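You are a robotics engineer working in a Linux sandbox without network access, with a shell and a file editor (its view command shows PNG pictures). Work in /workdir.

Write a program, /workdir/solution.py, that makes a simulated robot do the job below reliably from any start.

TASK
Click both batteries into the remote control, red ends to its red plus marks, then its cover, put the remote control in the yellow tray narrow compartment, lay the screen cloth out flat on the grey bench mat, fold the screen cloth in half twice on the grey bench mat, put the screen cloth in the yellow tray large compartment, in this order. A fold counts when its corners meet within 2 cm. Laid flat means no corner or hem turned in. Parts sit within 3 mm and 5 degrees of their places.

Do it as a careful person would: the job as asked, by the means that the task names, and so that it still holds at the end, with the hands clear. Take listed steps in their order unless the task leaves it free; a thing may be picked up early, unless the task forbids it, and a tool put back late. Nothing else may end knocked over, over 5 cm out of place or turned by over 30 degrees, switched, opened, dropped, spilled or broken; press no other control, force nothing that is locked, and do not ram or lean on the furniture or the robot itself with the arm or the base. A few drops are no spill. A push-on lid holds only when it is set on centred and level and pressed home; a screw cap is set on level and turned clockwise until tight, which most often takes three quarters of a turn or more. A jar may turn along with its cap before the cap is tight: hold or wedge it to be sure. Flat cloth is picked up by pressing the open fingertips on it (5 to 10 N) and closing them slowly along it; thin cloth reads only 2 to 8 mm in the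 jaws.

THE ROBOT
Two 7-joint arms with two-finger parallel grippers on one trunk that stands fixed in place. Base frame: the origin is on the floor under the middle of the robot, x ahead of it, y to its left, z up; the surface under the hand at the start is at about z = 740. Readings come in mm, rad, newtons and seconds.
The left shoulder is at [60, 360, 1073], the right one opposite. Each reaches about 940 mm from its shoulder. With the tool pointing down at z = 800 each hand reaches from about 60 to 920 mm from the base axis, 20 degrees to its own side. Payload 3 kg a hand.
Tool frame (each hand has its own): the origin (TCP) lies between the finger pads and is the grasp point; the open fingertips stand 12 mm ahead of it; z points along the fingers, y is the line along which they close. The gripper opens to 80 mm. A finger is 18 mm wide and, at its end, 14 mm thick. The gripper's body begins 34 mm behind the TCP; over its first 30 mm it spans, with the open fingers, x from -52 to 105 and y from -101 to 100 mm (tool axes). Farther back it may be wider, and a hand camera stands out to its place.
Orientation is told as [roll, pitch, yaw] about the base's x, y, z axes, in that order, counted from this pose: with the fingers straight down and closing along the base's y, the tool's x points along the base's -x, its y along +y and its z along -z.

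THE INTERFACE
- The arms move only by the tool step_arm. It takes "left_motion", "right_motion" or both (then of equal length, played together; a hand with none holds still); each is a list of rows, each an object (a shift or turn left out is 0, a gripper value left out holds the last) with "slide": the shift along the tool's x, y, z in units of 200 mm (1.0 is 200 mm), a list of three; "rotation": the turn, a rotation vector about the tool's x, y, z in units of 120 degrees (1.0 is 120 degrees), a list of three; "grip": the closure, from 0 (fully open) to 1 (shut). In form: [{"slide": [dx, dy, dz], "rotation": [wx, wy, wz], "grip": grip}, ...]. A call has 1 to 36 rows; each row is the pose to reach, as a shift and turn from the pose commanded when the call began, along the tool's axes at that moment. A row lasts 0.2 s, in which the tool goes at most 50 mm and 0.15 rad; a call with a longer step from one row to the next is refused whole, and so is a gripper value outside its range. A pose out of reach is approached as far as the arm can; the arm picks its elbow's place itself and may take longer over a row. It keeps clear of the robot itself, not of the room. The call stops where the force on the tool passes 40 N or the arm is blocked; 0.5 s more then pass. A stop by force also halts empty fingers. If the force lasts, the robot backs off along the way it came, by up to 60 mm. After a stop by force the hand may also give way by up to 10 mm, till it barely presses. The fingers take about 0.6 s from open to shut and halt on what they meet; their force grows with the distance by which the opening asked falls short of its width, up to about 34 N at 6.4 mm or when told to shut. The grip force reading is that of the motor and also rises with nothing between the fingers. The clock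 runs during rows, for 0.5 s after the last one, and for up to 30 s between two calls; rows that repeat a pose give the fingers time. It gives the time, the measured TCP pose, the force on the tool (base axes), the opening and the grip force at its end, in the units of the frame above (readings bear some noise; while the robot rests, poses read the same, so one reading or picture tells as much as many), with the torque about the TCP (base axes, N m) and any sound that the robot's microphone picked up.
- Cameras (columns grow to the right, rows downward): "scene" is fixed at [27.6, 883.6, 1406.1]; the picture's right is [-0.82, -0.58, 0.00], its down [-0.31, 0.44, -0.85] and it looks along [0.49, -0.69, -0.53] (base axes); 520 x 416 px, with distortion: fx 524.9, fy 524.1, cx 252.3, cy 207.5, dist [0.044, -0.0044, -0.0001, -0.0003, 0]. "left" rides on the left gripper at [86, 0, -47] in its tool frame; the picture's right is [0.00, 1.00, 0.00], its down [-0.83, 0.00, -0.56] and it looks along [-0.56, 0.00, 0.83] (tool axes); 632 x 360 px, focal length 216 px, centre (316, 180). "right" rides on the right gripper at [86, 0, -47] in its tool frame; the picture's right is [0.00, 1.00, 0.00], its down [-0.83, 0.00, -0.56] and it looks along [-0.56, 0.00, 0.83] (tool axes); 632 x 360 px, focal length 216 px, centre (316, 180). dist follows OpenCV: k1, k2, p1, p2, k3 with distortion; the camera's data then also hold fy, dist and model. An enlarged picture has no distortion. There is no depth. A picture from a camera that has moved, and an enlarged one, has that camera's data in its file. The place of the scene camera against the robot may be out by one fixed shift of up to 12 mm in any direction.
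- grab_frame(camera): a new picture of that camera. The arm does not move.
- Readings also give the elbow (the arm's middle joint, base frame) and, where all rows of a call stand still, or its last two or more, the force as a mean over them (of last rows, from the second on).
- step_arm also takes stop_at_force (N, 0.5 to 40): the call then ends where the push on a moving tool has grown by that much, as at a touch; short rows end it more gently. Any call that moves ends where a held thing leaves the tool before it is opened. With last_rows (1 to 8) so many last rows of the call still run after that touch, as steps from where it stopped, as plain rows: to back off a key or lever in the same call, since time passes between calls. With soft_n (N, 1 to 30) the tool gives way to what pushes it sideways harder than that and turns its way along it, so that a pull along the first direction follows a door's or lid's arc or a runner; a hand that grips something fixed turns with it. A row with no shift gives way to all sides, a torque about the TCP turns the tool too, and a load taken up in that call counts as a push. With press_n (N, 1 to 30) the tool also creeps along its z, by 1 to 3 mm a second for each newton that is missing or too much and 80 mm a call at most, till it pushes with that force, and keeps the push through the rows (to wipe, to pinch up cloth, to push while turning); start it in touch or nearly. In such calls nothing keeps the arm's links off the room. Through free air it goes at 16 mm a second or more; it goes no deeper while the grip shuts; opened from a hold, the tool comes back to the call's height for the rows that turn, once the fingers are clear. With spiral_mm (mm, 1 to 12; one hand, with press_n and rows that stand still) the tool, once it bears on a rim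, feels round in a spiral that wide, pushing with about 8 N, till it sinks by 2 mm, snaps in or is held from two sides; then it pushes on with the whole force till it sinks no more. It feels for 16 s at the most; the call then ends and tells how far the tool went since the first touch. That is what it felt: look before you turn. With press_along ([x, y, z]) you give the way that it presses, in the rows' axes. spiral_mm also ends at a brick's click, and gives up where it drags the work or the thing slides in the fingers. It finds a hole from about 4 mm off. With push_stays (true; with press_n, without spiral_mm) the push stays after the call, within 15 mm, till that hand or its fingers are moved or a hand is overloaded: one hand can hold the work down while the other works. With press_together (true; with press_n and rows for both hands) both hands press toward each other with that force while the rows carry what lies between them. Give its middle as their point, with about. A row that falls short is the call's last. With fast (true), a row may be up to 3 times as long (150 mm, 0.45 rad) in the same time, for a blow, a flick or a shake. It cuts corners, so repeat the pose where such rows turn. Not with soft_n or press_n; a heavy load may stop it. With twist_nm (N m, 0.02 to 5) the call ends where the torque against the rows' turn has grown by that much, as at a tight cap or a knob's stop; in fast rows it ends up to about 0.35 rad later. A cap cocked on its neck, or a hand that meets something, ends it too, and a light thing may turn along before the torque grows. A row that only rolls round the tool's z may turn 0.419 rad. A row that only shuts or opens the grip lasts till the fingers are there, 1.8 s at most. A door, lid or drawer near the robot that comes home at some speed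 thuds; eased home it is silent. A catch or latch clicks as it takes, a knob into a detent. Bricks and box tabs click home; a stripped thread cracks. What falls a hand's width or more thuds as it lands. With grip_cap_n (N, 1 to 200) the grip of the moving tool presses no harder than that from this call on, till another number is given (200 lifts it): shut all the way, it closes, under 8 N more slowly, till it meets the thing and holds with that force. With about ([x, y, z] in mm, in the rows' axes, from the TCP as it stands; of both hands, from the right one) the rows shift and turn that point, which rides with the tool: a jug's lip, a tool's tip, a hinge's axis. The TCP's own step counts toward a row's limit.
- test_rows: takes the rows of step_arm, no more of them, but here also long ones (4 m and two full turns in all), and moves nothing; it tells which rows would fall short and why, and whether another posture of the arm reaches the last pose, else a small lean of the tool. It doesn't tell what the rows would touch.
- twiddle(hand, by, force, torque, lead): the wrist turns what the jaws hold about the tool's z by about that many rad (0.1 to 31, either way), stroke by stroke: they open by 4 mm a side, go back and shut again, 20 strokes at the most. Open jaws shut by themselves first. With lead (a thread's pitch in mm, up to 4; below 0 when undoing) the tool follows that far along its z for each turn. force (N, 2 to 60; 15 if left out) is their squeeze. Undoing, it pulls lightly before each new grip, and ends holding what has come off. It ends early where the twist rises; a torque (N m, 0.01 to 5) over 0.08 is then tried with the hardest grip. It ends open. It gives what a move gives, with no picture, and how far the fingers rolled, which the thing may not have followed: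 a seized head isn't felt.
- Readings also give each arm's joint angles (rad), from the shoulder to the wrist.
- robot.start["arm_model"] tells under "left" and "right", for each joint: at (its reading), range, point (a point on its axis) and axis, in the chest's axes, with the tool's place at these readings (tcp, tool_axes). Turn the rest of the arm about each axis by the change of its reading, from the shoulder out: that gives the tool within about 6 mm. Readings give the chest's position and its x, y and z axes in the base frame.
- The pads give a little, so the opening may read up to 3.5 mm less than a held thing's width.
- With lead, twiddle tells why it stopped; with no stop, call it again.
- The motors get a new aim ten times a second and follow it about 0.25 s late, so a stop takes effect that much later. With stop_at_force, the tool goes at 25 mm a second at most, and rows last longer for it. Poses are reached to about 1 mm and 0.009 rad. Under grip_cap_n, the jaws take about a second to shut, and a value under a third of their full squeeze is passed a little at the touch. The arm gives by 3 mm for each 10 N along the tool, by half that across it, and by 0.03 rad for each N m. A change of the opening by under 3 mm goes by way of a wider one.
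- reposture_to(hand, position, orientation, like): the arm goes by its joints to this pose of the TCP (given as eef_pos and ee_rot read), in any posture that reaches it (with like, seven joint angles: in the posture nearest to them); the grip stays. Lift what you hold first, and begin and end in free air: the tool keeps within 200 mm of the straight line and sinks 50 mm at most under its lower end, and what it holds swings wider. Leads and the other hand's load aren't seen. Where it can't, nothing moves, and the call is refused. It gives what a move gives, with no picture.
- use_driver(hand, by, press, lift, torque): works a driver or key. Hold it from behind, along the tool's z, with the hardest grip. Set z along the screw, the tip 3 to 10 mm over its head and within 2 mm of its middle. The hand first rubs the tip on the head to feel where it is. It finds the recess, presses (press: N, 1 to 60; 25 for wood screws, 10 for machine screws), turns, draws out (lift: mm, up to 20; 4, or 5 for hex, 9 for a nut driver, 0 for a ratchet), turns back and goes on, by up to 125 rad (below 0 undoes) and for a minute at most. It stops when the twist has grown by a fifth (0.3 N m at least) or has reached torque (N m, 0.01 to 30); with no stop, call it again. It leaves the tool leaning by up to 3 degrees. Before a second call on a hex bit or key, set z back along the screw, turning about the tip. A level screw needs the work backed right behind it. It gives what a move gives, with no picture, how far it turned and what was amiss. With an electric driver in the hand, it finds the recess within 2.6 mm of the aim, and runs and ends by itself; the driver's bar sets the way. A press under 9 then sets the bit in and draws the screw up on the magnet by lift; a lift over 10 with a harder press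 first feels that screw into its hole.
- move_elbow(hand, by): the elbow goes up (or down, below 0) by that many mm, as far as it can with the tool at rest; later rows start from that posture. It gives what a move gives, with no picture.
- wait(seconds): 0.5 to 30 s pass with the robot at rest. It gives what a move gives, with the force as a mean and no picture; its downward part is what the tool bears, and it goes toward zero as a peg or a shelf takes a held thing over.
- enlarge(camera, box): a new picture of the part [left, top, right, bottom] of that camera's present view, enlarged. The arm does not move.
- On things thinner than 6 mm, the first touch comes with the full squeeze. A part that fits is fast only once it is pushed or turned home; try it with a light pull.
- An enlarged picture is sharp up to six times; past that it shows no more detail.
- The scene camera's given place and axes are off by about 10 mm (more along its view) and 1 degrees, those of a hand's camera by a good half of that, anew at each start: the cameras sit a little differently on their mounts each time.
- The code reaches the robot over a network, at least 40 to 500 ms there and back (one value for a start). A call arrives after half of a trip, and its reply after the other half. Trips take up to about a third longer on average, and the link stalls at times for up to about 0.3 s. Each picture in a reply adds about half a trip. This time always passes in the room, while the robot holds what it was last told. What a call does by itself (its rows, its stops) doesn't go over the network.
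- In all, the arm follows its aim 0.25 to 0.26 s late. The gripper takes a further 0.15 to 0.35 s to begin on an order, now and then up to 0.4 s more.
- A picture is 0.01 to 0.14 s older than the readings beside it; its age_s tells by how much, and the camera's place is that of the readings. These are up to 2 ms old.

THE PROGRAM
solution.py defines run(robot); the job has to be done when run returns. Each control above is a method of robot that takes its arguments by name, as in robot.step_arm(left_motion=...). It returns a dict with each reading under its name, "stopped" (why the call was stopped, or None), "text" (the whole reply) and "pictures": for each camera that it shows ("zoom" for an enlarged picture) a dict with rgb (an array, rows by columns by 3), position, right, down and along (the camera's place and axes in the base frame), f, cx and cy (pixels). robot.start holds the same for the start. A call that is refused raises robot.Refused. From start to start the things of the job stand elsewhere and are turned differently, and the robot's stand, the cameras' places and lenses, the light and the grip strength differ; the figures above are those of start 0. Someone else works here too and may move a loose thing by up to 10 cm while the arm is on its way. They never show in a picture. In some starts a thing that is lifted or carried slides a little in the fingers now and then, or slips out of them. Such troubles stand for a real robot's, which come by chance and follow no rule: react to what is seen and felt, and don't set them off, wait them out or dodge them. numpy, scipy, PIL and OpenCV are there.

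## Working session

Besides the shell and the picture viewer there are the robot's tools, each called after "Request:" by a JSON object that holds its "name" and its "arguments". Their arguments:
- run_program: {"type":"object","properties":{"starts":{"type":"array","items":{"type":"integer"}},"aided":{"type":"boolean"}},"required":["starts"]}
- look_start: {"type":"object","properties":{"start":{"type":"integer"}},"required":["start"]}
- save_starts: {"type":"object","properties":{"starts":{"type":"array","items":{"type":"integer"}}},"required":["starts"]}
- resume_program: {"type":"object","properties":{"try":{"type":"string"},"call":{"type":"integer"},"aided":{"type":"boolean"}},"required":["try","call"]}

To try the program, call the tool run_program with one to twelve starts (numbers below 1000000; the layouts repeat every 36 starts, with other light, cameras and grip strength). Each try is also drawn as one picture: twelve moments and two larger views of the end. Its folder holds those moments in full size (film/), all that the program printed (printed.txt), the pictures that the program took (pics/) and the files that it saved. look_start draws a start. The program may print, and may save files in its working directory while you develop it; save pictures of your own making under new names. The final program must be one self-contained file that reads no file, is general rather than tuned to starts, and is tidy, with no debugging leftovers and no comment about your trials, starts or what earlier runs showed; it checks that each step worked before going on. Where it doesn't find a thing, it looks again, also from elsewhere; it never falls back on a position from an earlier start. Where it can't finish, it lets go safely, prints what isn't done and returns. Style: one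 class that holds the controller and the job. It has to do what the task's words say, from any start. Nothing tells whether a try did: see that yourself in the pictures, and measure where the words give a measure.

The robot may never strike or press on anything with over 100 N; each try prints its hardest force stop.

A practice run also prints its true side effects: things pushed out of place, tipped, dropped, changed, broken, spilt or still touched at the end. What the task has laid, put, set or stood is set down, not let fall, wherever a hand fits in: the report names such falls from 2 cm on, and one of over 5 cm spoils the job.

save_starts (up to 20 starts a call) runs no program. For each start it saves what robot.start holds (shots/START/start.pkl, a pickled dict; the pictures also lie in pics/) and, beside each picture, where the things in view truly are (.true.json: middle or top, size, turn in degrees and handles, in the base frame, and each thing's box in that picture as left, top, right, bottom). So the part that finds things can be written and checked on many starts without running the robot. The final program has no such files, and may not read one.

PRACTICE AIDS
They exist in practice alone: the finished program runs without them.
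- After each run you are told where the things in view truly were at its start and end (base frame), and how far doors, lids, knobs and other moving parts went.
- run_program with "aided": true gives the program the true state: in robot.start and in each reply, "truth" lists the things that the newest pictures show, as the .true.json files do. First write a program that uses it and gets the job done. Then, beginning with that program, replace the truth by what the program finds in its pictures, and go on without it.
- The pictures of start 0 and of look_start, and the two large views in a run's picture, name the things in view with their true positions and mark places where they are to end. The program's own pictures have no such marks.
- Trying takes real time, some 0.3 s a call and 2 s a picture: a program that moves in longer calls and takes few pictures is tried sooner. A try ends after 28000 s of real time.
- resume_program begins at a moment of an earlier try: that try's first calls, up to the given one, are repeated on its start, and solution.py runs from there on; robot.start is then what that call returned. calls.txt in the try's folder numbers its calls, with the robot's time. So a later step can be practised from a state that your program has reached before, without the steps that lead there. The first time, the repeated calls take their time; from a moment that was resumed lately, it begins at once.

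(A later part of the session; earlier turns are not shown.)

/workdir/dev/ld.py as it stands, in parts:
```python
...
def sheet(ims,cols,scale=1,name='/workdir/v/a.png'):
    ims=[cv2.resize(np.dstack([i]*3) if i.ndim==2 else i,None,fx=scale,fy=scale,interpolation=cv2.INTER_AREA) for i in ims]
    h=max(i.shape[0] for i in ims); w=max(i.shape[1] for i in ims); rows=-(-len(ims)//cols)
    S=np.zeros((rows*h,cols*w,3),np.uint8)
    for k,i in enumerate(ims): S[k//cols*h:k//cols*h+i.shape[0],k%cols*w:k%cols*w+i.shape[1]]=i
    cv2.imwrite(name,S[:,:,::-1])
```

```bash
cd /workdir && ls && cat src/a_head.py src/b_motion.py
```

```text
dev
pics
runs
shots
solution.py
src
start0
v
"""Fits batteries and cover to a remote control, folds a screen cloth, and puts both in the tray.

Lengths are in mm and angles in rad. A pose is [x, y, z, roll, pitch, yaw] in the base frame.
"""
from types import SimpleNamespace

import cv2
import numpy as np
from scipy.optimize import least_squares
from scipy.spatial.transform import Rotation

HANDS = ("left", "right")
SHOULDER = {"left": np.array([60.0, 360.0, 1073.0]), "right": np.array([60.0, -360.0, 1073.0])}
YAW_MIDDLE = {"left": -0.785, "right": 0.785}  # middle of the wrist's range, from the arm's heading
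YAW_SPAN = 2.86
TOOL_DOWN = np.diag([-1.0, 1.0, -1.0])
CAMERA_PLACE = np.array([85.7, 0.0, -46.6])
CAMERA_AXES = np.array([[0.0, 1.0, 0.0], [-0.8272, 0.0, -0.5619], [-0.5619, 0.0, 0.8272]]).T
CAMERA_SIZE = np.array([632, 360])
CAMERA_FOCAL = 215.9
NADIR = 0.597  # the pitch at which a hand's camera looks straight down
TIP = 12.0  # from the grasp point to the fingertips
TABLE = 740.0


def heading(angle):
    return np.array([np.cos(angle), np.sin(angle)])


def angle_of(vector):
    return float(np.arctan2(vector[1], vector[0]))


def wrap(angle, about=0.0, period=2 * np.pi):
    return (angle - about + period / 2) % period - period / 2 + about


def turn(points, angle):
    return np.asarray(points, float) @ np.array([heading(angle), heading(angle + np.pi / 2)])


def pose(xy, z, yaw=0.0, pitch=0.0, roll=0.0):
    return np.array([xy[0], xy[1], z, roll, pitch, yaw], float)


def axes_of(tool):
    return Rotation.from_euler("xyz", tool[3:]).as_matrix() @ TOOL_DOWN


def raised(tool, by):
    return tool + [0, 0, by, 0, 0, 0]


class Job:
    """The controller and the job."""

    def __init__(self, robot):
        self.robot = robot
        self.reading = robot.start
        self.aim = {}
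        for hand in HANDS:
            self.aim[hand] = np.r_[self.reading[hand + "_eef_pos"], self.reading[hand + "_ee_rot"]]
            self.aim[hand][5] = self.wrist_yaw(hand, self.aim[hand], self.aim[hand][5])
        self.lens = {hand: np.zeros(7) for hand in HANDS}
        self.white = {hand: np.ones(3) for hand in HANDS}
        self.heard = ""

    # ---- moving ----

    @staticmethod
    def arm_heading(hand, xy):
        return angle_of(np.asarray(xy[:2]) - SHOULDER[hand][:2])

    def wrist_yaw(self, hand, xy, yaw, period=2 * np.pi):
        """The yaw, give or take whole periods, that is nearest the middle of the wrist's range."""
        return wrap(yaw, self.arm_heading(hand, xy) + YAW_MIDDLE[hand], period)

    def measured(self, hand):
        tool = np.r_[self.reading[hand + "_eef_pos"], self.reading[hand + "_ee_rot"]]
        tool[5] = wrap(tool[5], self.aim[hand][5])
        return tool

    def opening(self, hand):
        return self.reading[hand + "_opening"]

    def play(self, paths, openings=None, **options):
        """Runs each hand through its poses, a row each. Tells whether the last row was reached."""
        count = len(next(iter(paths.values())))
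        done = 0
        while done < count:
            end = min(count, done + 36)
            while end > done + 1 and any(np.abs(path[end - 1] - self.aim[hand])[3:].sum() > 2.0
                                         for hand, path in paths.items()):
                end -= 1
            motions = {}
            for hand, path in paths.items():
                axes = axes_of(self.aim[hand])
                rows = motions[hand + "_motion"] = []
                for index in range(done, end):
                    spin = Rotation.from_matrix(axes.T @ axes_of(path[index])).as_rotvec()
                    rows.append({"slide": list(axes.T @ (path[index] - self.aim[hand])[:3] / 200),
                                 "rotation": list(spin / np.radians(120))})
                    if openings is not None:
                        rows[-1]["grip"] = 1 - float(np.broadcast_to(openings, count)[index]) / 80
            self.reading = self.robot.step_arm(**motions, **options)
            self.heard += self.reading["text"].partition("heard:")[2].partition("\n")[0]
            short = bool(self.reading["stopped"]) or "out of reach" in self.reading["text"]
            for hand, path in paths.items():
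                self.aim[hand] = np.array(path[end - 1])
                if short or "press_n" in options:
                    self.aim[hand] = self.measured(hand)
            if short:
                return False
            done = end
        return True

    def move(self, targets, step=45.0, opening=None, **options):
        """Moves the hands in straight lines through their one or more target poses."""
        targets = {hand: np.atleast_2d(way) for hand, way in targets.items()}
        paths = {hand: [self.aim[hand]] for hand in targets}
        for index in range(len(next(iter(targets.values())))):
            legs = [way[index] - paths[hand][-1] for hand, way in targets.items()]
            rows = max(max(np.linalg.norm(leg[:3]) / step, np.abs(leg[3:]).sum() / 0.145, 1) for leg in legs)
            for hand, way in targets.items():
                paths[hand] += list(np.linspace(paths[hand][-1], way[index], int(np.ceil(rows)) + 1)[1:])
        return self.play({hand: path[1:] for hand, path in paths.items()}, opening, **options)

    def jaws(self, hands, openings, **options):
        """Takes the jaws through these openings with the hands at rest."""
        openings = np.atleast_1d(openings)
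        return self.play({hand: [self.aim[hand]] * len(openings) for hand in hands}, openings, **options)

    # ---- seeing ----

    @staticmethod
    def viewpoint(target, distance, yaw, pitch=NADIR):
        """The tool pose that puts the target in the middle of the hand's picture."""
        tool = pose(target, target[2], yaw, pitch)
        tool[:3] -= axes_of(tool) @ (CAMERA_AXES[:, 2] * distance + CAMERA_PLACE)
        return tool

    def camera(self, view, lens=None):
        """Place, axes and focal length of the camera that took the view."""
        lens = self.lens[view.hand] if lens is None else lens
        axes = axes_of(view.tool)
        mount = CAMERA_AXES @ Rotation.from_rotvec(lens[3:6] / 200).as_matrix()
        return view.tool[:3] + axes @ (CAMERA_PLACE + lens[:3]), axes @ mount, view.focal * (1 + lens[6] / 200)

    def project(self, view, points, lens=None):
        place, axes, focal = self.camera(view, lens)
        seen = (np.asarray(points, float) - place) @ axes
        return seen[..., :2] / np.maximum(seen[..., 2:], 1) * focal + view.centre

    def picture(self, hand, target=None, reach=None):
        """A view of all that the hand's camera sees, or an enlarged one of `reach` mm around the target."""
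        view = SimpleNamespace(hand=hand, tool=self.measured(hand), focal=CAMERA_FOCAL, centre=CAMERA_SIZE / 2)
        if target is None:
            shot = self.robot.grab_frame(camera=hand)["pictures"][hand]
        else:
            place, axes, focal = self.camera(view)
            half = np.clip(reach * focal / ((target - place) @ axes[:, 2]), 30, 178) * CAMERA_SIZE / CAMERA_SIZE[1]
            middle = np.clip(self.project(view, target), half, CAMERA_SIZE - half)
            box = [int(edge) for edge in (*(middle - half), *(middle + half))]
            shot = self.robot.enlarge(camera=hand, box=box)["pictures"]["zoom"]
        view.rgb = np.asarray(shot["rgb"], np.uint8)
        view.focal, view.centre = shot["f"], np.array([shot["cx"], shot["cy"]]) - 0.5
        return view

    def rays(self, view, pixels, lens=None):
        place, axes, focal = self.camera(view, lens)
        flat = (np.asarray(pixels, float) - view.centre) / focal
        ways = flat @ axes[:, :2].T + axes[:, 2]
        return place, ways / np.linalg.norm(ways, axis=-1, keepdims=True)

    def locate(self, view, pixels, z):
        """Where the pixels lie on the level plane at height z."""
        place, ways = self.rays(view, pixels)
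        return (place + ways * (z - place[2]) / ways[..., 2:])[..., :2]

    def triangulate(self, views, pixels, seen, lens=None):
        """The points seen at pixels[view, point], and how far each ray passes by its point."""
        places, ways = map(np.array, zip(*(self.rays(view, row, lens) for view, row in zip(views, pixels))))
        across = (np.eye(3) - ways[..., :, None] * ways[..., None, :]) * seen[..., None, None]
        points = np.linalg.solve(across.sum(0) + 1e-9 * np.eye(3),
                                 np.einsum("vpij,vj->pi", across, places)[..., None])[..., 0]
        return points, np.einsum("vpij,vpj->vpi", across, points - places[:, None])

    def fit_lens(self, views):
        """The camera's errors of mounting and focal length, from details matched between the views."""
        sift = cv2.SIFT_create(contrastThreshold=0.008, enable_precise_upscale=True)
        found = [sift.detectAndCompute(cv2.cvtColor(view.rgb, cv2.COLOR_RGB2GRAY), None) for view in views]
        if min(len(spots) for spots, _ in found) < 10:
            return None
        pixels = np.zeros((len(views), len(found[0][0]), 2))
        seen = np.zeros(pixels.shape[:2], bool)
        for index, (spots, looks) in enumerate(found):
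            for best, second in cv2.BFMatcher().knnMatch(found[0][1], looks, k=2):
                if best.distance < 0.75 * second.distance:
                    pixels[index, best.queryIdx] = spots[best.trainIdx].pt
                    seen[index, best.queryIdx] = True
        lens, used = np.zeros(7), None
        for limit in (6.0, 2.0, 0.8, 0.4):
            used = seen.copy()
            for index in range(1, len(views)):
                pair = [0, index]
                points, misses = self.triangulate([views[0], views[index]], pixels[pair], seen[pair], lens)
                used[index] &= (np.linalg.norm(misses[0], axis=-1) < limit) & (np.abs(points[:, 2] - 765) < 45)
            used &= np.linalg.norm(self.triangulate(views, pixels, used, lens)[1], axis=-1).max(0) < 1.5 * limit
            if used[1:].sum(1).min() < 6:
                return None
            tracks = used.sum(0) > 1
            lens = least_squares(
                lambda guess: np.r_[self.triangulate(views, pixels[:, tracks], used[:, tracks], guess)[1].ravel(),
                                    0.02 * guess], lens, loss="soft_l1", f_scale=limit / 4).x
        self.debug = used.sum(1)
        return lens
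```

```bash
cd /workdir && ls dev runs | head -120 && cat dev/rec.py dev/t1.py dev/ld.py dev/o1.py dev/tile.py dev/lay.py
```

```text
dev:
ba0.py
ba1.py
ba2.py
base.py
cl.py
e1.py
e10.py
e11.py
e12.py
e13.py
e14.py
e15.py
e16.py
e2.py
e3.py
e4.py
e5.py
e6.py
e7.py
e8.py
e9.py
lay.py
ld.py
mot.py
o1.py
rec.py
sheet.py
t1.py
tile.py

runs:
004_start0
005_start0
006_start0
007_start13
008_start13
009_start13
010_start35
011_start35
012_start35
013_start35
014_start35
015_start35
016_start35
017_start35
018_start35
019_start35
020_start35
021_start35
022_start35
023_start35
024_start35
025_start35
026_start35
027_start35
028_start35
029_start0
029_start20
029_start22
029_start31
029_start33
029_start7

import pickle, time
class Rec:
    def __init__(s, robot): s._r = robot; s.start = robot.start; s.Refused = robot.Refused; s.log = [('start', {}, robot.start)]; s.truth = {}; s.note(robot.start)
    def note(s, r):
        for n in {t['name'] for t in r.get('truth', [])}: s.truth[n] = [t for t in r['truth'] if t['name'] == n]
    def __getattr__(s, n):
        f = getattr(s._r, n)
        def g(**kw):
            t = time.time(); r = f(**kw); r['real'] = time.time() - t; s.log.append((n, kw, r)); s.note(r); return r
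        return g
    def dump(s): pickle.dump(s.log, open('log.pkl', 'wb'))
def extra(r):
    return [l[:160] for l in r['text'].split('\n') if not any(l.startswith(k) for k in ('left_', 'right_', 'chest', 'time_s', 'right joints', 'left joints'))]
def run(robot):
    t0 = time.time(); robot = Rec(robot); j = Job(robot); V = {}
    j.move({'left': j.viewpoint([480, 280, TABLE], 370, 0), 'right': j.viewpoint([480, -200, TABLE], 370, 0)})
    for h in HANDS: V[h] = [j.picture(h)]
    T = dict(robot.truth); tg = {'right': np.array(T['remote board'][0]['centre']) + [0, 0, 10], 'left': np.array(T['screen cloth'][0]['centre'])}
    for h in ('right', 'left'):
        o = 'left' if h == 'right' else 'right'
        j.move({o: pose([430, 430 if o == 'left' else -430], 1000)})
        az = j.arm_heading(h, tg[h])
        for dy, p, d in ((0, NADIR, 260), (.9, NADIR, 200), (0, .2, 190), (-.9, NADIR, 200), (0, .95, 210)):
            if not j.move({h: j.viewpoint(tg[h], d, az + dy, p)}): print(h, dy, p, extra(j.reading))
            V[h].append(j.picture(h, tg[h], 95))
    pickle.dump((V, T), open('views.pkl', 'wb')); print('real', round(time.time() - t0), time.strftime('%X'))
import sys, pickle, glob, numpy as np, cv2
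src=''.join(open(f).read() for f in sorted(glob.glob('/workdir/src/*.py')))
exec(src.split('\ndef run(robot)')[0])
def mk():
    st=pickle.load(open('/workdir/shots/0/start.pkl','rb'))
    return Job(SimpleNamespace(start=st))
def sheet(ims,cols,scale=1,name='/workdir/v/a.png'):
    ims=[cv2.resize(np.dstack([i]*3) if i.ndim==2 else i,None,fx=scale,fy=scale,interpolation=cv2.INTER_AREA) for i in ims]
    h=max(i.shape[0] for i in ims); w=max(i.shape[1] for i in ims); rows=-(-len(ims)//cols)
    S=np.zeros((rows*h,cols*w,3),np.uint8)
    for k,i in enumerate(ims): S[k//cols*h:k//cols*h+i.shape[0],k%cols*w:k%cols*w+i.shape[1]]=i
    cv2.imwrite(name,S[:,:,::-1])
exec(open('/workdir/dev/ld.py').read())
import time
for s in (0,20,22,31,33,7):
    V,T=pickle.load(open(f'runs/029_start{s}/views.pkl','rb')); j=mk()
    for h in HANDS:
        for v in V[h]: v.centre=v.centre-.5
        t=time.time(); l=j.fit_lens(V[h][1:]); print(s,h,None if l is None else l.round(2),getattr(j,'debug',0),round(time.time()-t,1))
        if l is None: continue
        j.lens[h]=l
        for sub in ([1,2,3,4],[1,2,4,5]):
            l2=j.fit_lens([V[h][i] for i in sub])
            if l2 is not None:
                v=V[h][1]; P=np.r_[j.locate(v,v.centre,750),750]; px=j.project(v,P,l2); print('     sub',l2.round(2),'shift at target',(j.locate(v,px,750)-P[:2]).round(2))
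import cv2,glob,numpy as np,sys,os
# tile.py run pattern cols [scale] [from] [to]
run=sorted(glob.glob('/workdir/runs/%s*'%sys.argv[1]))[-1] if sys.argv[1]!='last' else sorted(glob.glob('/workdir/runs/*'))[-1]
f=sorted(glob.glob(run+'/'+sys.argv[2])); cols=int(sys.argv[3]); sc=float(sys.argv[4]) if len(sys.argv)>4 else 1
if len(sys.argv)>5: f=f[int(sys.argv[5]):int(sys.argv[6]) if len(sys.argv)>6 else None]
print(run,[os.path.basename(x) for x in f])
im=[cv2.imread(x) for x in f]
H=max(i.shape[0] for i in im); W=max(i.shape[1] for i in im)
out=[]
for i,x in zip(im,f):
    o=np.zeros((H,W,3),np.uint8); o[:i.shape[0],:i.shape[1]]=i
    o=cv2.resize(o,None,fx=sc,fy=sc,interpolation=cv2.INTER_AREA if sc<1 else cv2.INTER_CUBIC)
    cv2.putText(o,os.path.basename(x)[:-4],(3,14),0,0.5,(0,255,255),1); out.append(o)
while len(out)%cols: out.append(out[0]*0)
cv2.imwrite('/workdir/v/a.png',np.vstack([np.hstack(out[i:i+cols]) for i in range(0,len(out),cols)]))
import json, numpy as np
def layout(s):
    th={}
    for c in ['scene','left','right']:
        for t in json.load(open(f'/workdir/shots/{s}/pics/000_{c}.true.json'))['things']: th.setdefault(t['name'],t)
    if 'yellow tray' not in th:
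        n=th['yellow tray narrow compartment']; a=np.radians(n['yaw'])
        th['yellow tray']=dict(centre=list(np.array(n['top'])-109*np.array([-np.sin(a),np.cos(a),0])),yaw=n['yaw'],size=[215,310,25])
    return th
def rect(c,size,yaw):
    a=np.radians(yaw); R=np.array([[np.cos(a),-np.sin(a)],[np.sin(a),np.cos(a)]])
    return np.array(c[:2])+(np.array([[1,1],[-1,1],[-1,-1],[1,-1]])*np.array(size[:2])/2)@R.T
def best(th,size=330,use=('yellow tray','remote board')):
    m=th['grey bench mat']; M=rect(m['top'],m['size'],0)
    X,Y=np.meshgrid(np.arange(380,640,4.),np.arange(-200,320,4.)); C=np.dstack([X,Y]).reshape(-1,2); out=(-1e9,)
    for yaw in range(-24,25,2):
        S=rect([0,0],[size,size],yaw)
        cl=np.minimum((C+S.min(0)-M.min(0)).min(1),(M.max(0)-C-S.max(0)).min(1))
        for n in use:
            t=th[n]; T=rect(t['centre'],t['size'],t['yaw']); sep=[]
            for a in (yaw,yaw+90,t['yaw'],t['yaw']+90):
                u=np.array([np.cos(np.radians(a)),np.sin(np.radians(a))])
                sep+= [C@u+(S@u).min()-(T@u).max(),(T@u).min()-C@u-(S@u).max()]
            cl=np.minimum(cl,np.max(sep,0))
        i=cl.argmax()
        if cl[i]>out[0]: out=(round(cl[i]),C[i].tolist(),yaw)
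    return out
if __name__=='__main__':
    for s in range(36):
        th=layout(s); K=np.array(th['screen cloth']['own_corners']); d=K[1]-K[0]+K[2]-K[3]
        print(s,best(th),'cloth yaw',round(np.degrees(np.arctan2(d[1],d[0]))),th['screen cloth']['centre'][:2], 'board',th['remote board']['centre'][:2])
```

```bash
cd /workdir && cat dev/mot.py dev/cl.py dev/e13.py dev/e14.py; cat shots/0/pics/000_scene.true.json | head -c 5000; nproc
```

```text
import numpy as np, cv2, pickle, time
from scipy.spatial.transform import Rotation as Rot

TOOL_DOWN = np.diag([-1.0, 1.0, -1.0])
Z = np.array([0, 0, 1.0])
CAM = np.array([86, 0, -47.]); CAM_ALONG = np.array([-0.5615, 0, 0.8275])
def rot_of(rpy): return Rot.from_euler('xyz', rpy).as_matrix() @ TOOL_DOWN
def wrap(a, mid=0.0): return (a - mid + np.pi) % (2 * np.pi) - np.pi + mid
def P(xy, z, yaw=0.0, pitch=0.0, roll=0.0): return np.array([xy[0], xy[1], z, roll, pitch, yaw], float)
def look_pose(target, dist, yaw, pitch):
    R = rot_of([0, pitch, yaw])
    return np.r_[np.array(target, float) - R @ CAM_ALONG * dist - R @ CAM, 0, pitch, yaw]
def thing(r, name): return [x for x in r['truth'] if x['name'] == name]
def extra(r):
    return [l for l in r['text'].split('\n') if not any(l.startswith(k) for k in ('left_', 'right_', 'chest', 'time_s', 'right joints', 'left joints'))]
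class Rec:
    def __init__(s, robot): s._r = robot; s.start = robot.start; s.Refused = robot.Refused; s.log = [('start', {}, robot.start)]
    def __getattr__(s, n):
        f = getattr(s._r, n)
        def g(**kw):
            t = time.time(); r = f(**kw); s.log.append((n, kw, r)); s.last_dt = time.time() - t; return r
        return g
    def dump(s): pickle.dump(s.log, open('log.pkl', 'wb'))
class Ctl:
    def __init__(s, robot):
        s.robot = robot; s.r = robot.start
        if 'left_eef_pos' not in s.r: s.r = robot.wait(seconds=0.5)
        s.cmd = {}
        for h in ('left', 'right'):
            s.cmd[h] = np.zeros(6); s.cmd[h][5] = (-1 if h == 'right' else 1) * s.r[h + '_joint angles'][6]
            s.cmd[h] = s.pose(h)
    def pose(s, h):
        p = np.r_[s.r[h + '_eef_pos'], s.r[h + '_ee_rot']]; p[5] = wrap(p[5], s.cmd[h][5]); return p
    def play(s, paths, grips=None, **kw):
        n = len(next(iter(paths.values()))); i = 0
        while i < n:
            k = min(36, n - i)
            while k > 1 and any(np.abs(p[i + k - 1][3:] - s.cmd[h][3:]).sum() > 2.9 for h, p in paths.items()): k -= 1
            args = {}
            for h, path in paths.items():
                R = rot_of(s.cmd[h][3:]); rows = []
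                for j in range(i, i + k):
                    p = path[j]
                    row = {'slide': list(R.T @ (p[:3] - s.cmd[h][:3]) / 200), 'rotation': list(Rot.from_matrix(R.T @ rot_of(p[3:])).as_rotvec() / np.radians(120))}
                    if grips and h in grips: row['grip'] = float(np.broadcast_to(grips[h], n)[j])
                    rows.append(row)
                args[h + '_motion'] = rows
            s.r = s.robot.step_arm(**args, **kw); ok = True
            for h, path in paths.items():
                s.cmd[h] = np.array(path[i + k - 1]); m = s.pose(h); e = m - s.cmd[h]
                if s.r['stopped'] or 'press_n' in kw or np.abs(e[:3]).max() > 5 or np.abs(e[3:]).max() > .05: s.cmd[h] = m
                if 'out of reach' in s.r['text']: ok = False; print('REACH', extra(s.r)[0][:12], extra(s.r)[0][60:])
            if s.r['stopped'] or not ok: return False
            i += k
        return True
    def move(s, step=45, grip=None, rows=1, left=None, right=None, **kw):
        T = {h: np.atleast_2d(t) for h, t in (('left', left), ('right', right)) if t is not None}
        paths = {h: [] for h in T}; last = {h: s.cmd[h] for h in T}
        for j in range(len(next(iter(T.values())))):
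            n = max(rows, max(int(np.ceil(max(np.linalg.norm(T[h][j, :3] - last[h][:3]) / step, np.linalg.norm(T[h][j, 3:] - last[h][3:]) / .135))) for h in T))
            for h in T:
                paths[h] += list(np.linspace(last[h], T[h][j], n + 1)[1:]); last[h] = T[h][j]
        return s.play(paths, None if grip is None else {h: grip for h in T}, **kw)
    def grip(s, hands, values, **kw):
        values = np.atleast_1d(values)
        return s.play({h: [s.cmd[h]] * len(values) for h in hands}, {h: values for h in hands}, **kw)
    def show(s, h, tag=''):
        r = s.r
        print(tag, h[0], 't', r['time_s'], r[h + '_eef_pos'], r[h + '_ee_rot'], 'F', r[h + '_wrist_force'], 'open', r[h + '_opening'], r[h + '_grip_force'], [x[:150] for x in extra(r)], 'dt %.1f' % getattr(s.robot, 'last_dt', 0))
    def scene(s, centre=(500, 90, 760), half=300):
        p = s.robot.grab_frame(camera='scene') if not hasattr(s, 'sc') else None
        if p: s.sc = p['pictures']['scene']
        p = s.sc; q = np.array([p['right'], p['down'], p['along']]) @ (np.array(centre) - p['position'])
        u = q[:2] / q[2] * p['f'] + [p['cx'], p['cy']]; w = half / q[2] * p['f']
        r = s.robot.enlarge(camera='scene', box=[int(max(0, u[0] - w)), int(max(0, u[1] - w * .8)), int(min(520, u[0] + w)), int(min(416, u[1] + w * .8))])
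        c = thing(r, 'screen cloth') if 'truth' in r else []
        if c: print('  cloth', {k: v for k, v in c[0].items() if k not in ('name', 'corners')}); s.cloth = c[0]
        return r
B = ('left', 'right')
class Cl(Ctl):
    def top(c, xy=(480, 60)):
        c.move(**{h: np.r_[c.cmd[h][:2], max(c.cmd[h][2], 850), c.cmd[h][3:]] for h in B})
        c.move(right=P([480, -330], 900, 0)); c.move(left=look_pose([*xy, 750], 330, 0, .595)); r = c.robot.enlarge(camera='left', box=[116, 50, 516, 278])
        c.cloth = thing(r, 'screen cloth')[0]; print({k: v for k, v in c.cloth.items() if k not in ('name',)})
        return np.array(c.cloth['own_corners'])[:, :2]
    def eye(c, h='left'): c.robot.enlarge(camera=h, box=[176, 200, 456, 358])
    def pinch(c, at, yaw, inward, W, force=6, z=757, n=6):
        g0 = 1 - W / 80; n = int(W // 7)
        if len(at) == 1: c.move(**{h: P([450, 420 if h == 'left' else -420], 950, 0) for h in B if h not in at})
        c.move(**{h: P(at[h], 830, yaw[h]) for h in at}, grip=g0)
        c.move(**{h: P(at[h], z, yaw[h]) for h in at}, rows=3)
        c.move(**{h: c.cmd[h] for h in at}, rows=3, press_n=force)
        for h in at: c.show(h, 'touch')
        d = np.r_[inward, 0, 0, 0, 0] * W / 2
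        c.play({h: [c.cmd[h] + d * min(1, (i + 1) / n) for i in range(n + 2)] for h in at}, {h: [g0 + (1 - g0) * min(1, (i + 1) / n) for i in range(n + 2)] for h in at}, press_n=force)
        c.grip(list(at), 1)
        for h in at: c.show(h, 'pinch')
    def arc(c, e, zend=764, H=70, n=14):
        s = {h: c.cmd[h].copy() for h in e}
        def f(h, t):
            u = (1 - np.cos(np.pi * t)) / 2 * .6 + .4 * t
            p = s[h].copy(); p[:2] += (e[h] - s[h][:2]) * u; p[2] += (zend - p[2]) * t + H * np.sin(np.pi * t); return p
        c.play({h: [f(h, t) for t in np.linspace(0, 1, n + 1)[1:]] for h in e})
        for h in e: c.show(h, 'down')
    def pinch2(c, at, yaw, W=44, force=6, z=757, n=5):
        g0 = 1 - W / 80
        c.move(**{h: P(at[h], 800, yaw[h]) for h in at}, grip=g0)
        c.move(**{h: P(at[h], z, yaw[h]) for h in at}, rows=3)
        c.move(**{h: c.cmd[h] for h in at}, rows=3, press_n=force)
        c.grip(list(at), list(np.linspace(g0, 1, n + 1)[1:]) + [1, 1], press_n=force)
        for h in at: c.show(h, 'pinch')
    def hang(c, hands, d, start, L=160, see=None):
        base = {h: c.cmd[h].copy() for h in hands}; d = np.array(d, float)
        f = lambda s, z: {h: np.r_[base[h][:2] + d * s, z, base[h][3:]] for h in hands}
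        c.move(**f(0, 840), step=30)
        if see: see(790)
        c.move(**f(start, 770 + L), step=30)
        if see: see(850)
        c.move(**f(start, 740 + L), step=30); c.move(**f(start + 60, 705 + L), step=20); c.move(**f(start + L + 15, 762), step=20)
        if see: see(760)
        c.grip(hands, [.5, .5]); c.move(**f(start + L + 15, 850))
def run(robot):
    robot = Rec(robot); c = Cl(robot); hem = -4; x = 485
    c.move(left=P([x, hem + 250], 850, -np.pi / 2), right=P([x, hem - 50], 850, np.pi / 2))
    def see(z=None):
        r = c.robot.enlarge(camera='right', box=[106, 90, 526, 330] if z else [176, 180, 456, 338]); print({k: v for k, v in thing(r, 'screen cloth')[0].items() if k in ('own_corners', 'top_z')})
        if z: c.scene(centre=(500, 60, z), half=220)
    at = dict(left=[x, 138], right=[x, -12]); yaw = dict(left=-np.pi / 2, right=np.pi / 2); W = 56; g0 = 1 - W / 80; n = 6
    c.move(**{h: P(at[h], 800, yaw[h]) for h in at}, grip=g0)
    c.move(**{h: P(at[h], 757, yaw[h]) for h in at}, rows=3)
    c.move(**{h: c.cmd[h] for h in at}, rows=3, press_n=5); c.show('right'); see()
    G = list(np.linspace(g0, 1, n + 1)[1:])
    c.grip(B, G[:3], press_n=5); see()
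    c.grip(B, G[3:] + [1, 1], press_n=5); see()
    for h in B: c.show(h, 'pinch')
    c.hang(B, [1, 0], -85, see=see)
    c.move(left=P([x, hem + 250], 850, -np.pi / 2), right=P([x, hem - 50], 850, np.pi / 2))
    c.top()
    robot.dump()
def run(robot):
    robot = Rec(robot); c = Cl(robot); h = 'left'; yaw = -np.pi / 2
    def see(z=None, cen=(500, 60)):
        r = c.robot.enlarge(camera=h, box=[106, 90, 526, 330] if z else [176, 180, 456, 338]); print({k: v for k, v in thing(r, 'screen cloth')[0].items() if k in ('own_corners', 'top_z')})
        if z: c.scene(centre=(*cen, z), half=220)
    W = 50; g0 = 1 - W / 80; n = 6; x = 597 - W / 2; y = 70
    c.move(left=P([x, y], 820, yaw), grip=g0); c.move(left=P([x, y], 757, yaw), step=20); c.show(h); see()
    d = np.array([-1, 0, 0, 0, 0, 0]) * (W - 8) / 2
    c.play({h: [c.cmd[h] + d * min(1, (i + 1) / n) for i in range(n + 2)]}, {h: [g0 + (1 - g0) * min(1, (i + 1) / n) for i in range(n + 2)]}); c.show(h, 'pinch'); see()
    c.move(left=P([500, y], 860, yaw), step=25); c.move(left=P([440, y], 950, yaw), step=25); see(860, (440, 70))
    T = np.array([438, 446]); a = np.radians(3); u = np.array([np.cos(a), np.sin(a)]); f = lambda s, z: P(T + u * s, z, yaw + a)
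    c.move(left=f(-92, 950), step=30); c.move(left=f(-92, 905), step=20); c.move(left=f(-40, 868), step=20); c.scene(centre=(440, 446, 800), half=220)
    c.move(left=f(62, 768), step=20); c.scene(centre=(440, 446, 780), half=220)
    c.grip([h], [.6, .6]); c.move(left=f(62, 850))
    c.top(T)
    robot.dump()
{"time_s": 0.0, "things": [{"name": "remote control", "centre": [347.0, -201.0, 761.0], "size": [175.0, 46.0, 27.0], "yaw": 64.0, "tilt": 0, "foot_top_z": [748.0, 775.0], "box": [372, 175, 441, 207]}, {"name": "battery", "centre": [432.0, -175.0, 755.0], "size": [50.0, 14.0, 14.0], "yaw": 64.0, "tilt": 6, "foot_top_z": [747.0, 763.0], "box": [360, 180, 379, 191]}, {"name": "battery", "centre": [464.0, -191.0, 755.0], "size": [50.0, 14.0, 14.0], "yaw": -116.0, "tilt": 6, "foot_top_z": [747.0, 763.0], "box": [350, 175, 369, 185]}, {"name": "battery cover", "centre": [399.0, -281.0, 757.0], "size": [65.0, 46.0, 18.0], "yaw": 58.0, "tilt": 0, "foot_top_z": [748.0, 766.0], "box": [383, 162, 416, 181]}, {"name": "yellow tray narrow compartment", "top": [576.0, 400.0, 744.0], "size": [206.0, 82.0], "yaw": -78.0}, {"name": "screen cloth", "centre": [505.0, 73.0, 753.0], "corners": [[606.0, 174.0, 743.0], [389.0, 161.0, 742.0], [396.0, -41.0, 741.0], [606.0, -24.0, 741.0]], "top_z": 788.0, "own_corners": [[396.0, -41.0, 741.0], [606.0, -24.0, 741.0], [606.0, 174.0, 743.0], [389.0, 161.0, 742.0]], "lies_open": 0.43, "box": [224, 196, 358, 269]}, {"name": "grey bench mat", "top": [480.0, 111.0, 740.0], "size": [448.0, 899.0], "yaw": 0.0}, {"name": "yellow tray large compartment", "top": [426.0, 368.0, 744.0], "size": [206.0, 212.0], "yaw": -78.0}, {"name": "red loom", "centre": [570.0, -436.0, 743.0], "corners": [[587.0, -384.0, 742.0], [553.0, -384.0, 742.0], [547.0, -503.0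, 745.0], [593.0, -503.0, 745.0]], "top_z": 745.0, "box": [348, 128, 379, 148]}, {"name": "remote board", "centre": [385.0, -219.0, 745.0], "size": [156.0, 210.0, 10.0], "yaw": -26.0, "tilt": 0, "foot_top_z": [740.0, 750.0], "box": [340, 170, 450, 216]}, {"name": "yellow loom", "centre": [670.0, -436.0, 743.0], "corners": [[687.0, -384.0, 742.0], [653.0, -384.0, 742.0], [647.0, -503.0, 745.0], [693.0, -503.0, 745.0]], "top_z": 745.0, "box": [316, 120, 348, 139]}, {"name": "red plug", "centre": [547.0, -518.0, 745.0], "size": [10.0, 24.0, 27.0], "yaw": -85.0, "tilt": 90, "foot_top_z": [740.0, 750.0], "box": [376, 127, 386, 134]}, {"name": "red plug", "centre": [593.0, -518.0, 745.0], "size": [10.0, 24.0, 27.0], "yaw": -95.0, "tilt": 90, "foot_top_z": [740.0, 750.0], "box": [361, 124, 372, 130]}, {"name": "yellow plug", "centre": [647.0, -518.0, 745.0], "size": [10.0, 18.0, 27.0], "yaw": -76.0, "tilt": 90, "foot_top_z": [740.0, 750.0], "box": [346, 120, 354, 126]}, {"name": "yellow tray", "centre": [469.0, 378.0, 752.0], "size": [215.0, 310.0, 25.0], "yaw": -78.0, "tilt": 0, "foot_top_z": [740.0, 765.0], "box": [103, 253, 319, 392]}, {"name": "yellow plug", "centre": [693.0, -518.0, 745.0], "size": [10.0, 18.0, 27.0], "yaw": -109.0, "tilt": 90, "foot_top_z": [740.0, 750.0], "box": [332, 116, 341, 123]}]}2
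```

```bash
cd /workdir && cat > dev/o2.py <<'E'
exec(open('/workdir/dev/ld.py').read())
ims=[]
for s in (0,22):
    V,T=pickle.load(open(f'runs/029_start{s}/views.pkl','rb'))
    ims+=[v.rgb for v in V['right'][:3]]+[v.rgb for v in V['left'][:3]]
sheet(ims,3,1)
E
python3 dev/o2.py
```

```text
(no output)
```

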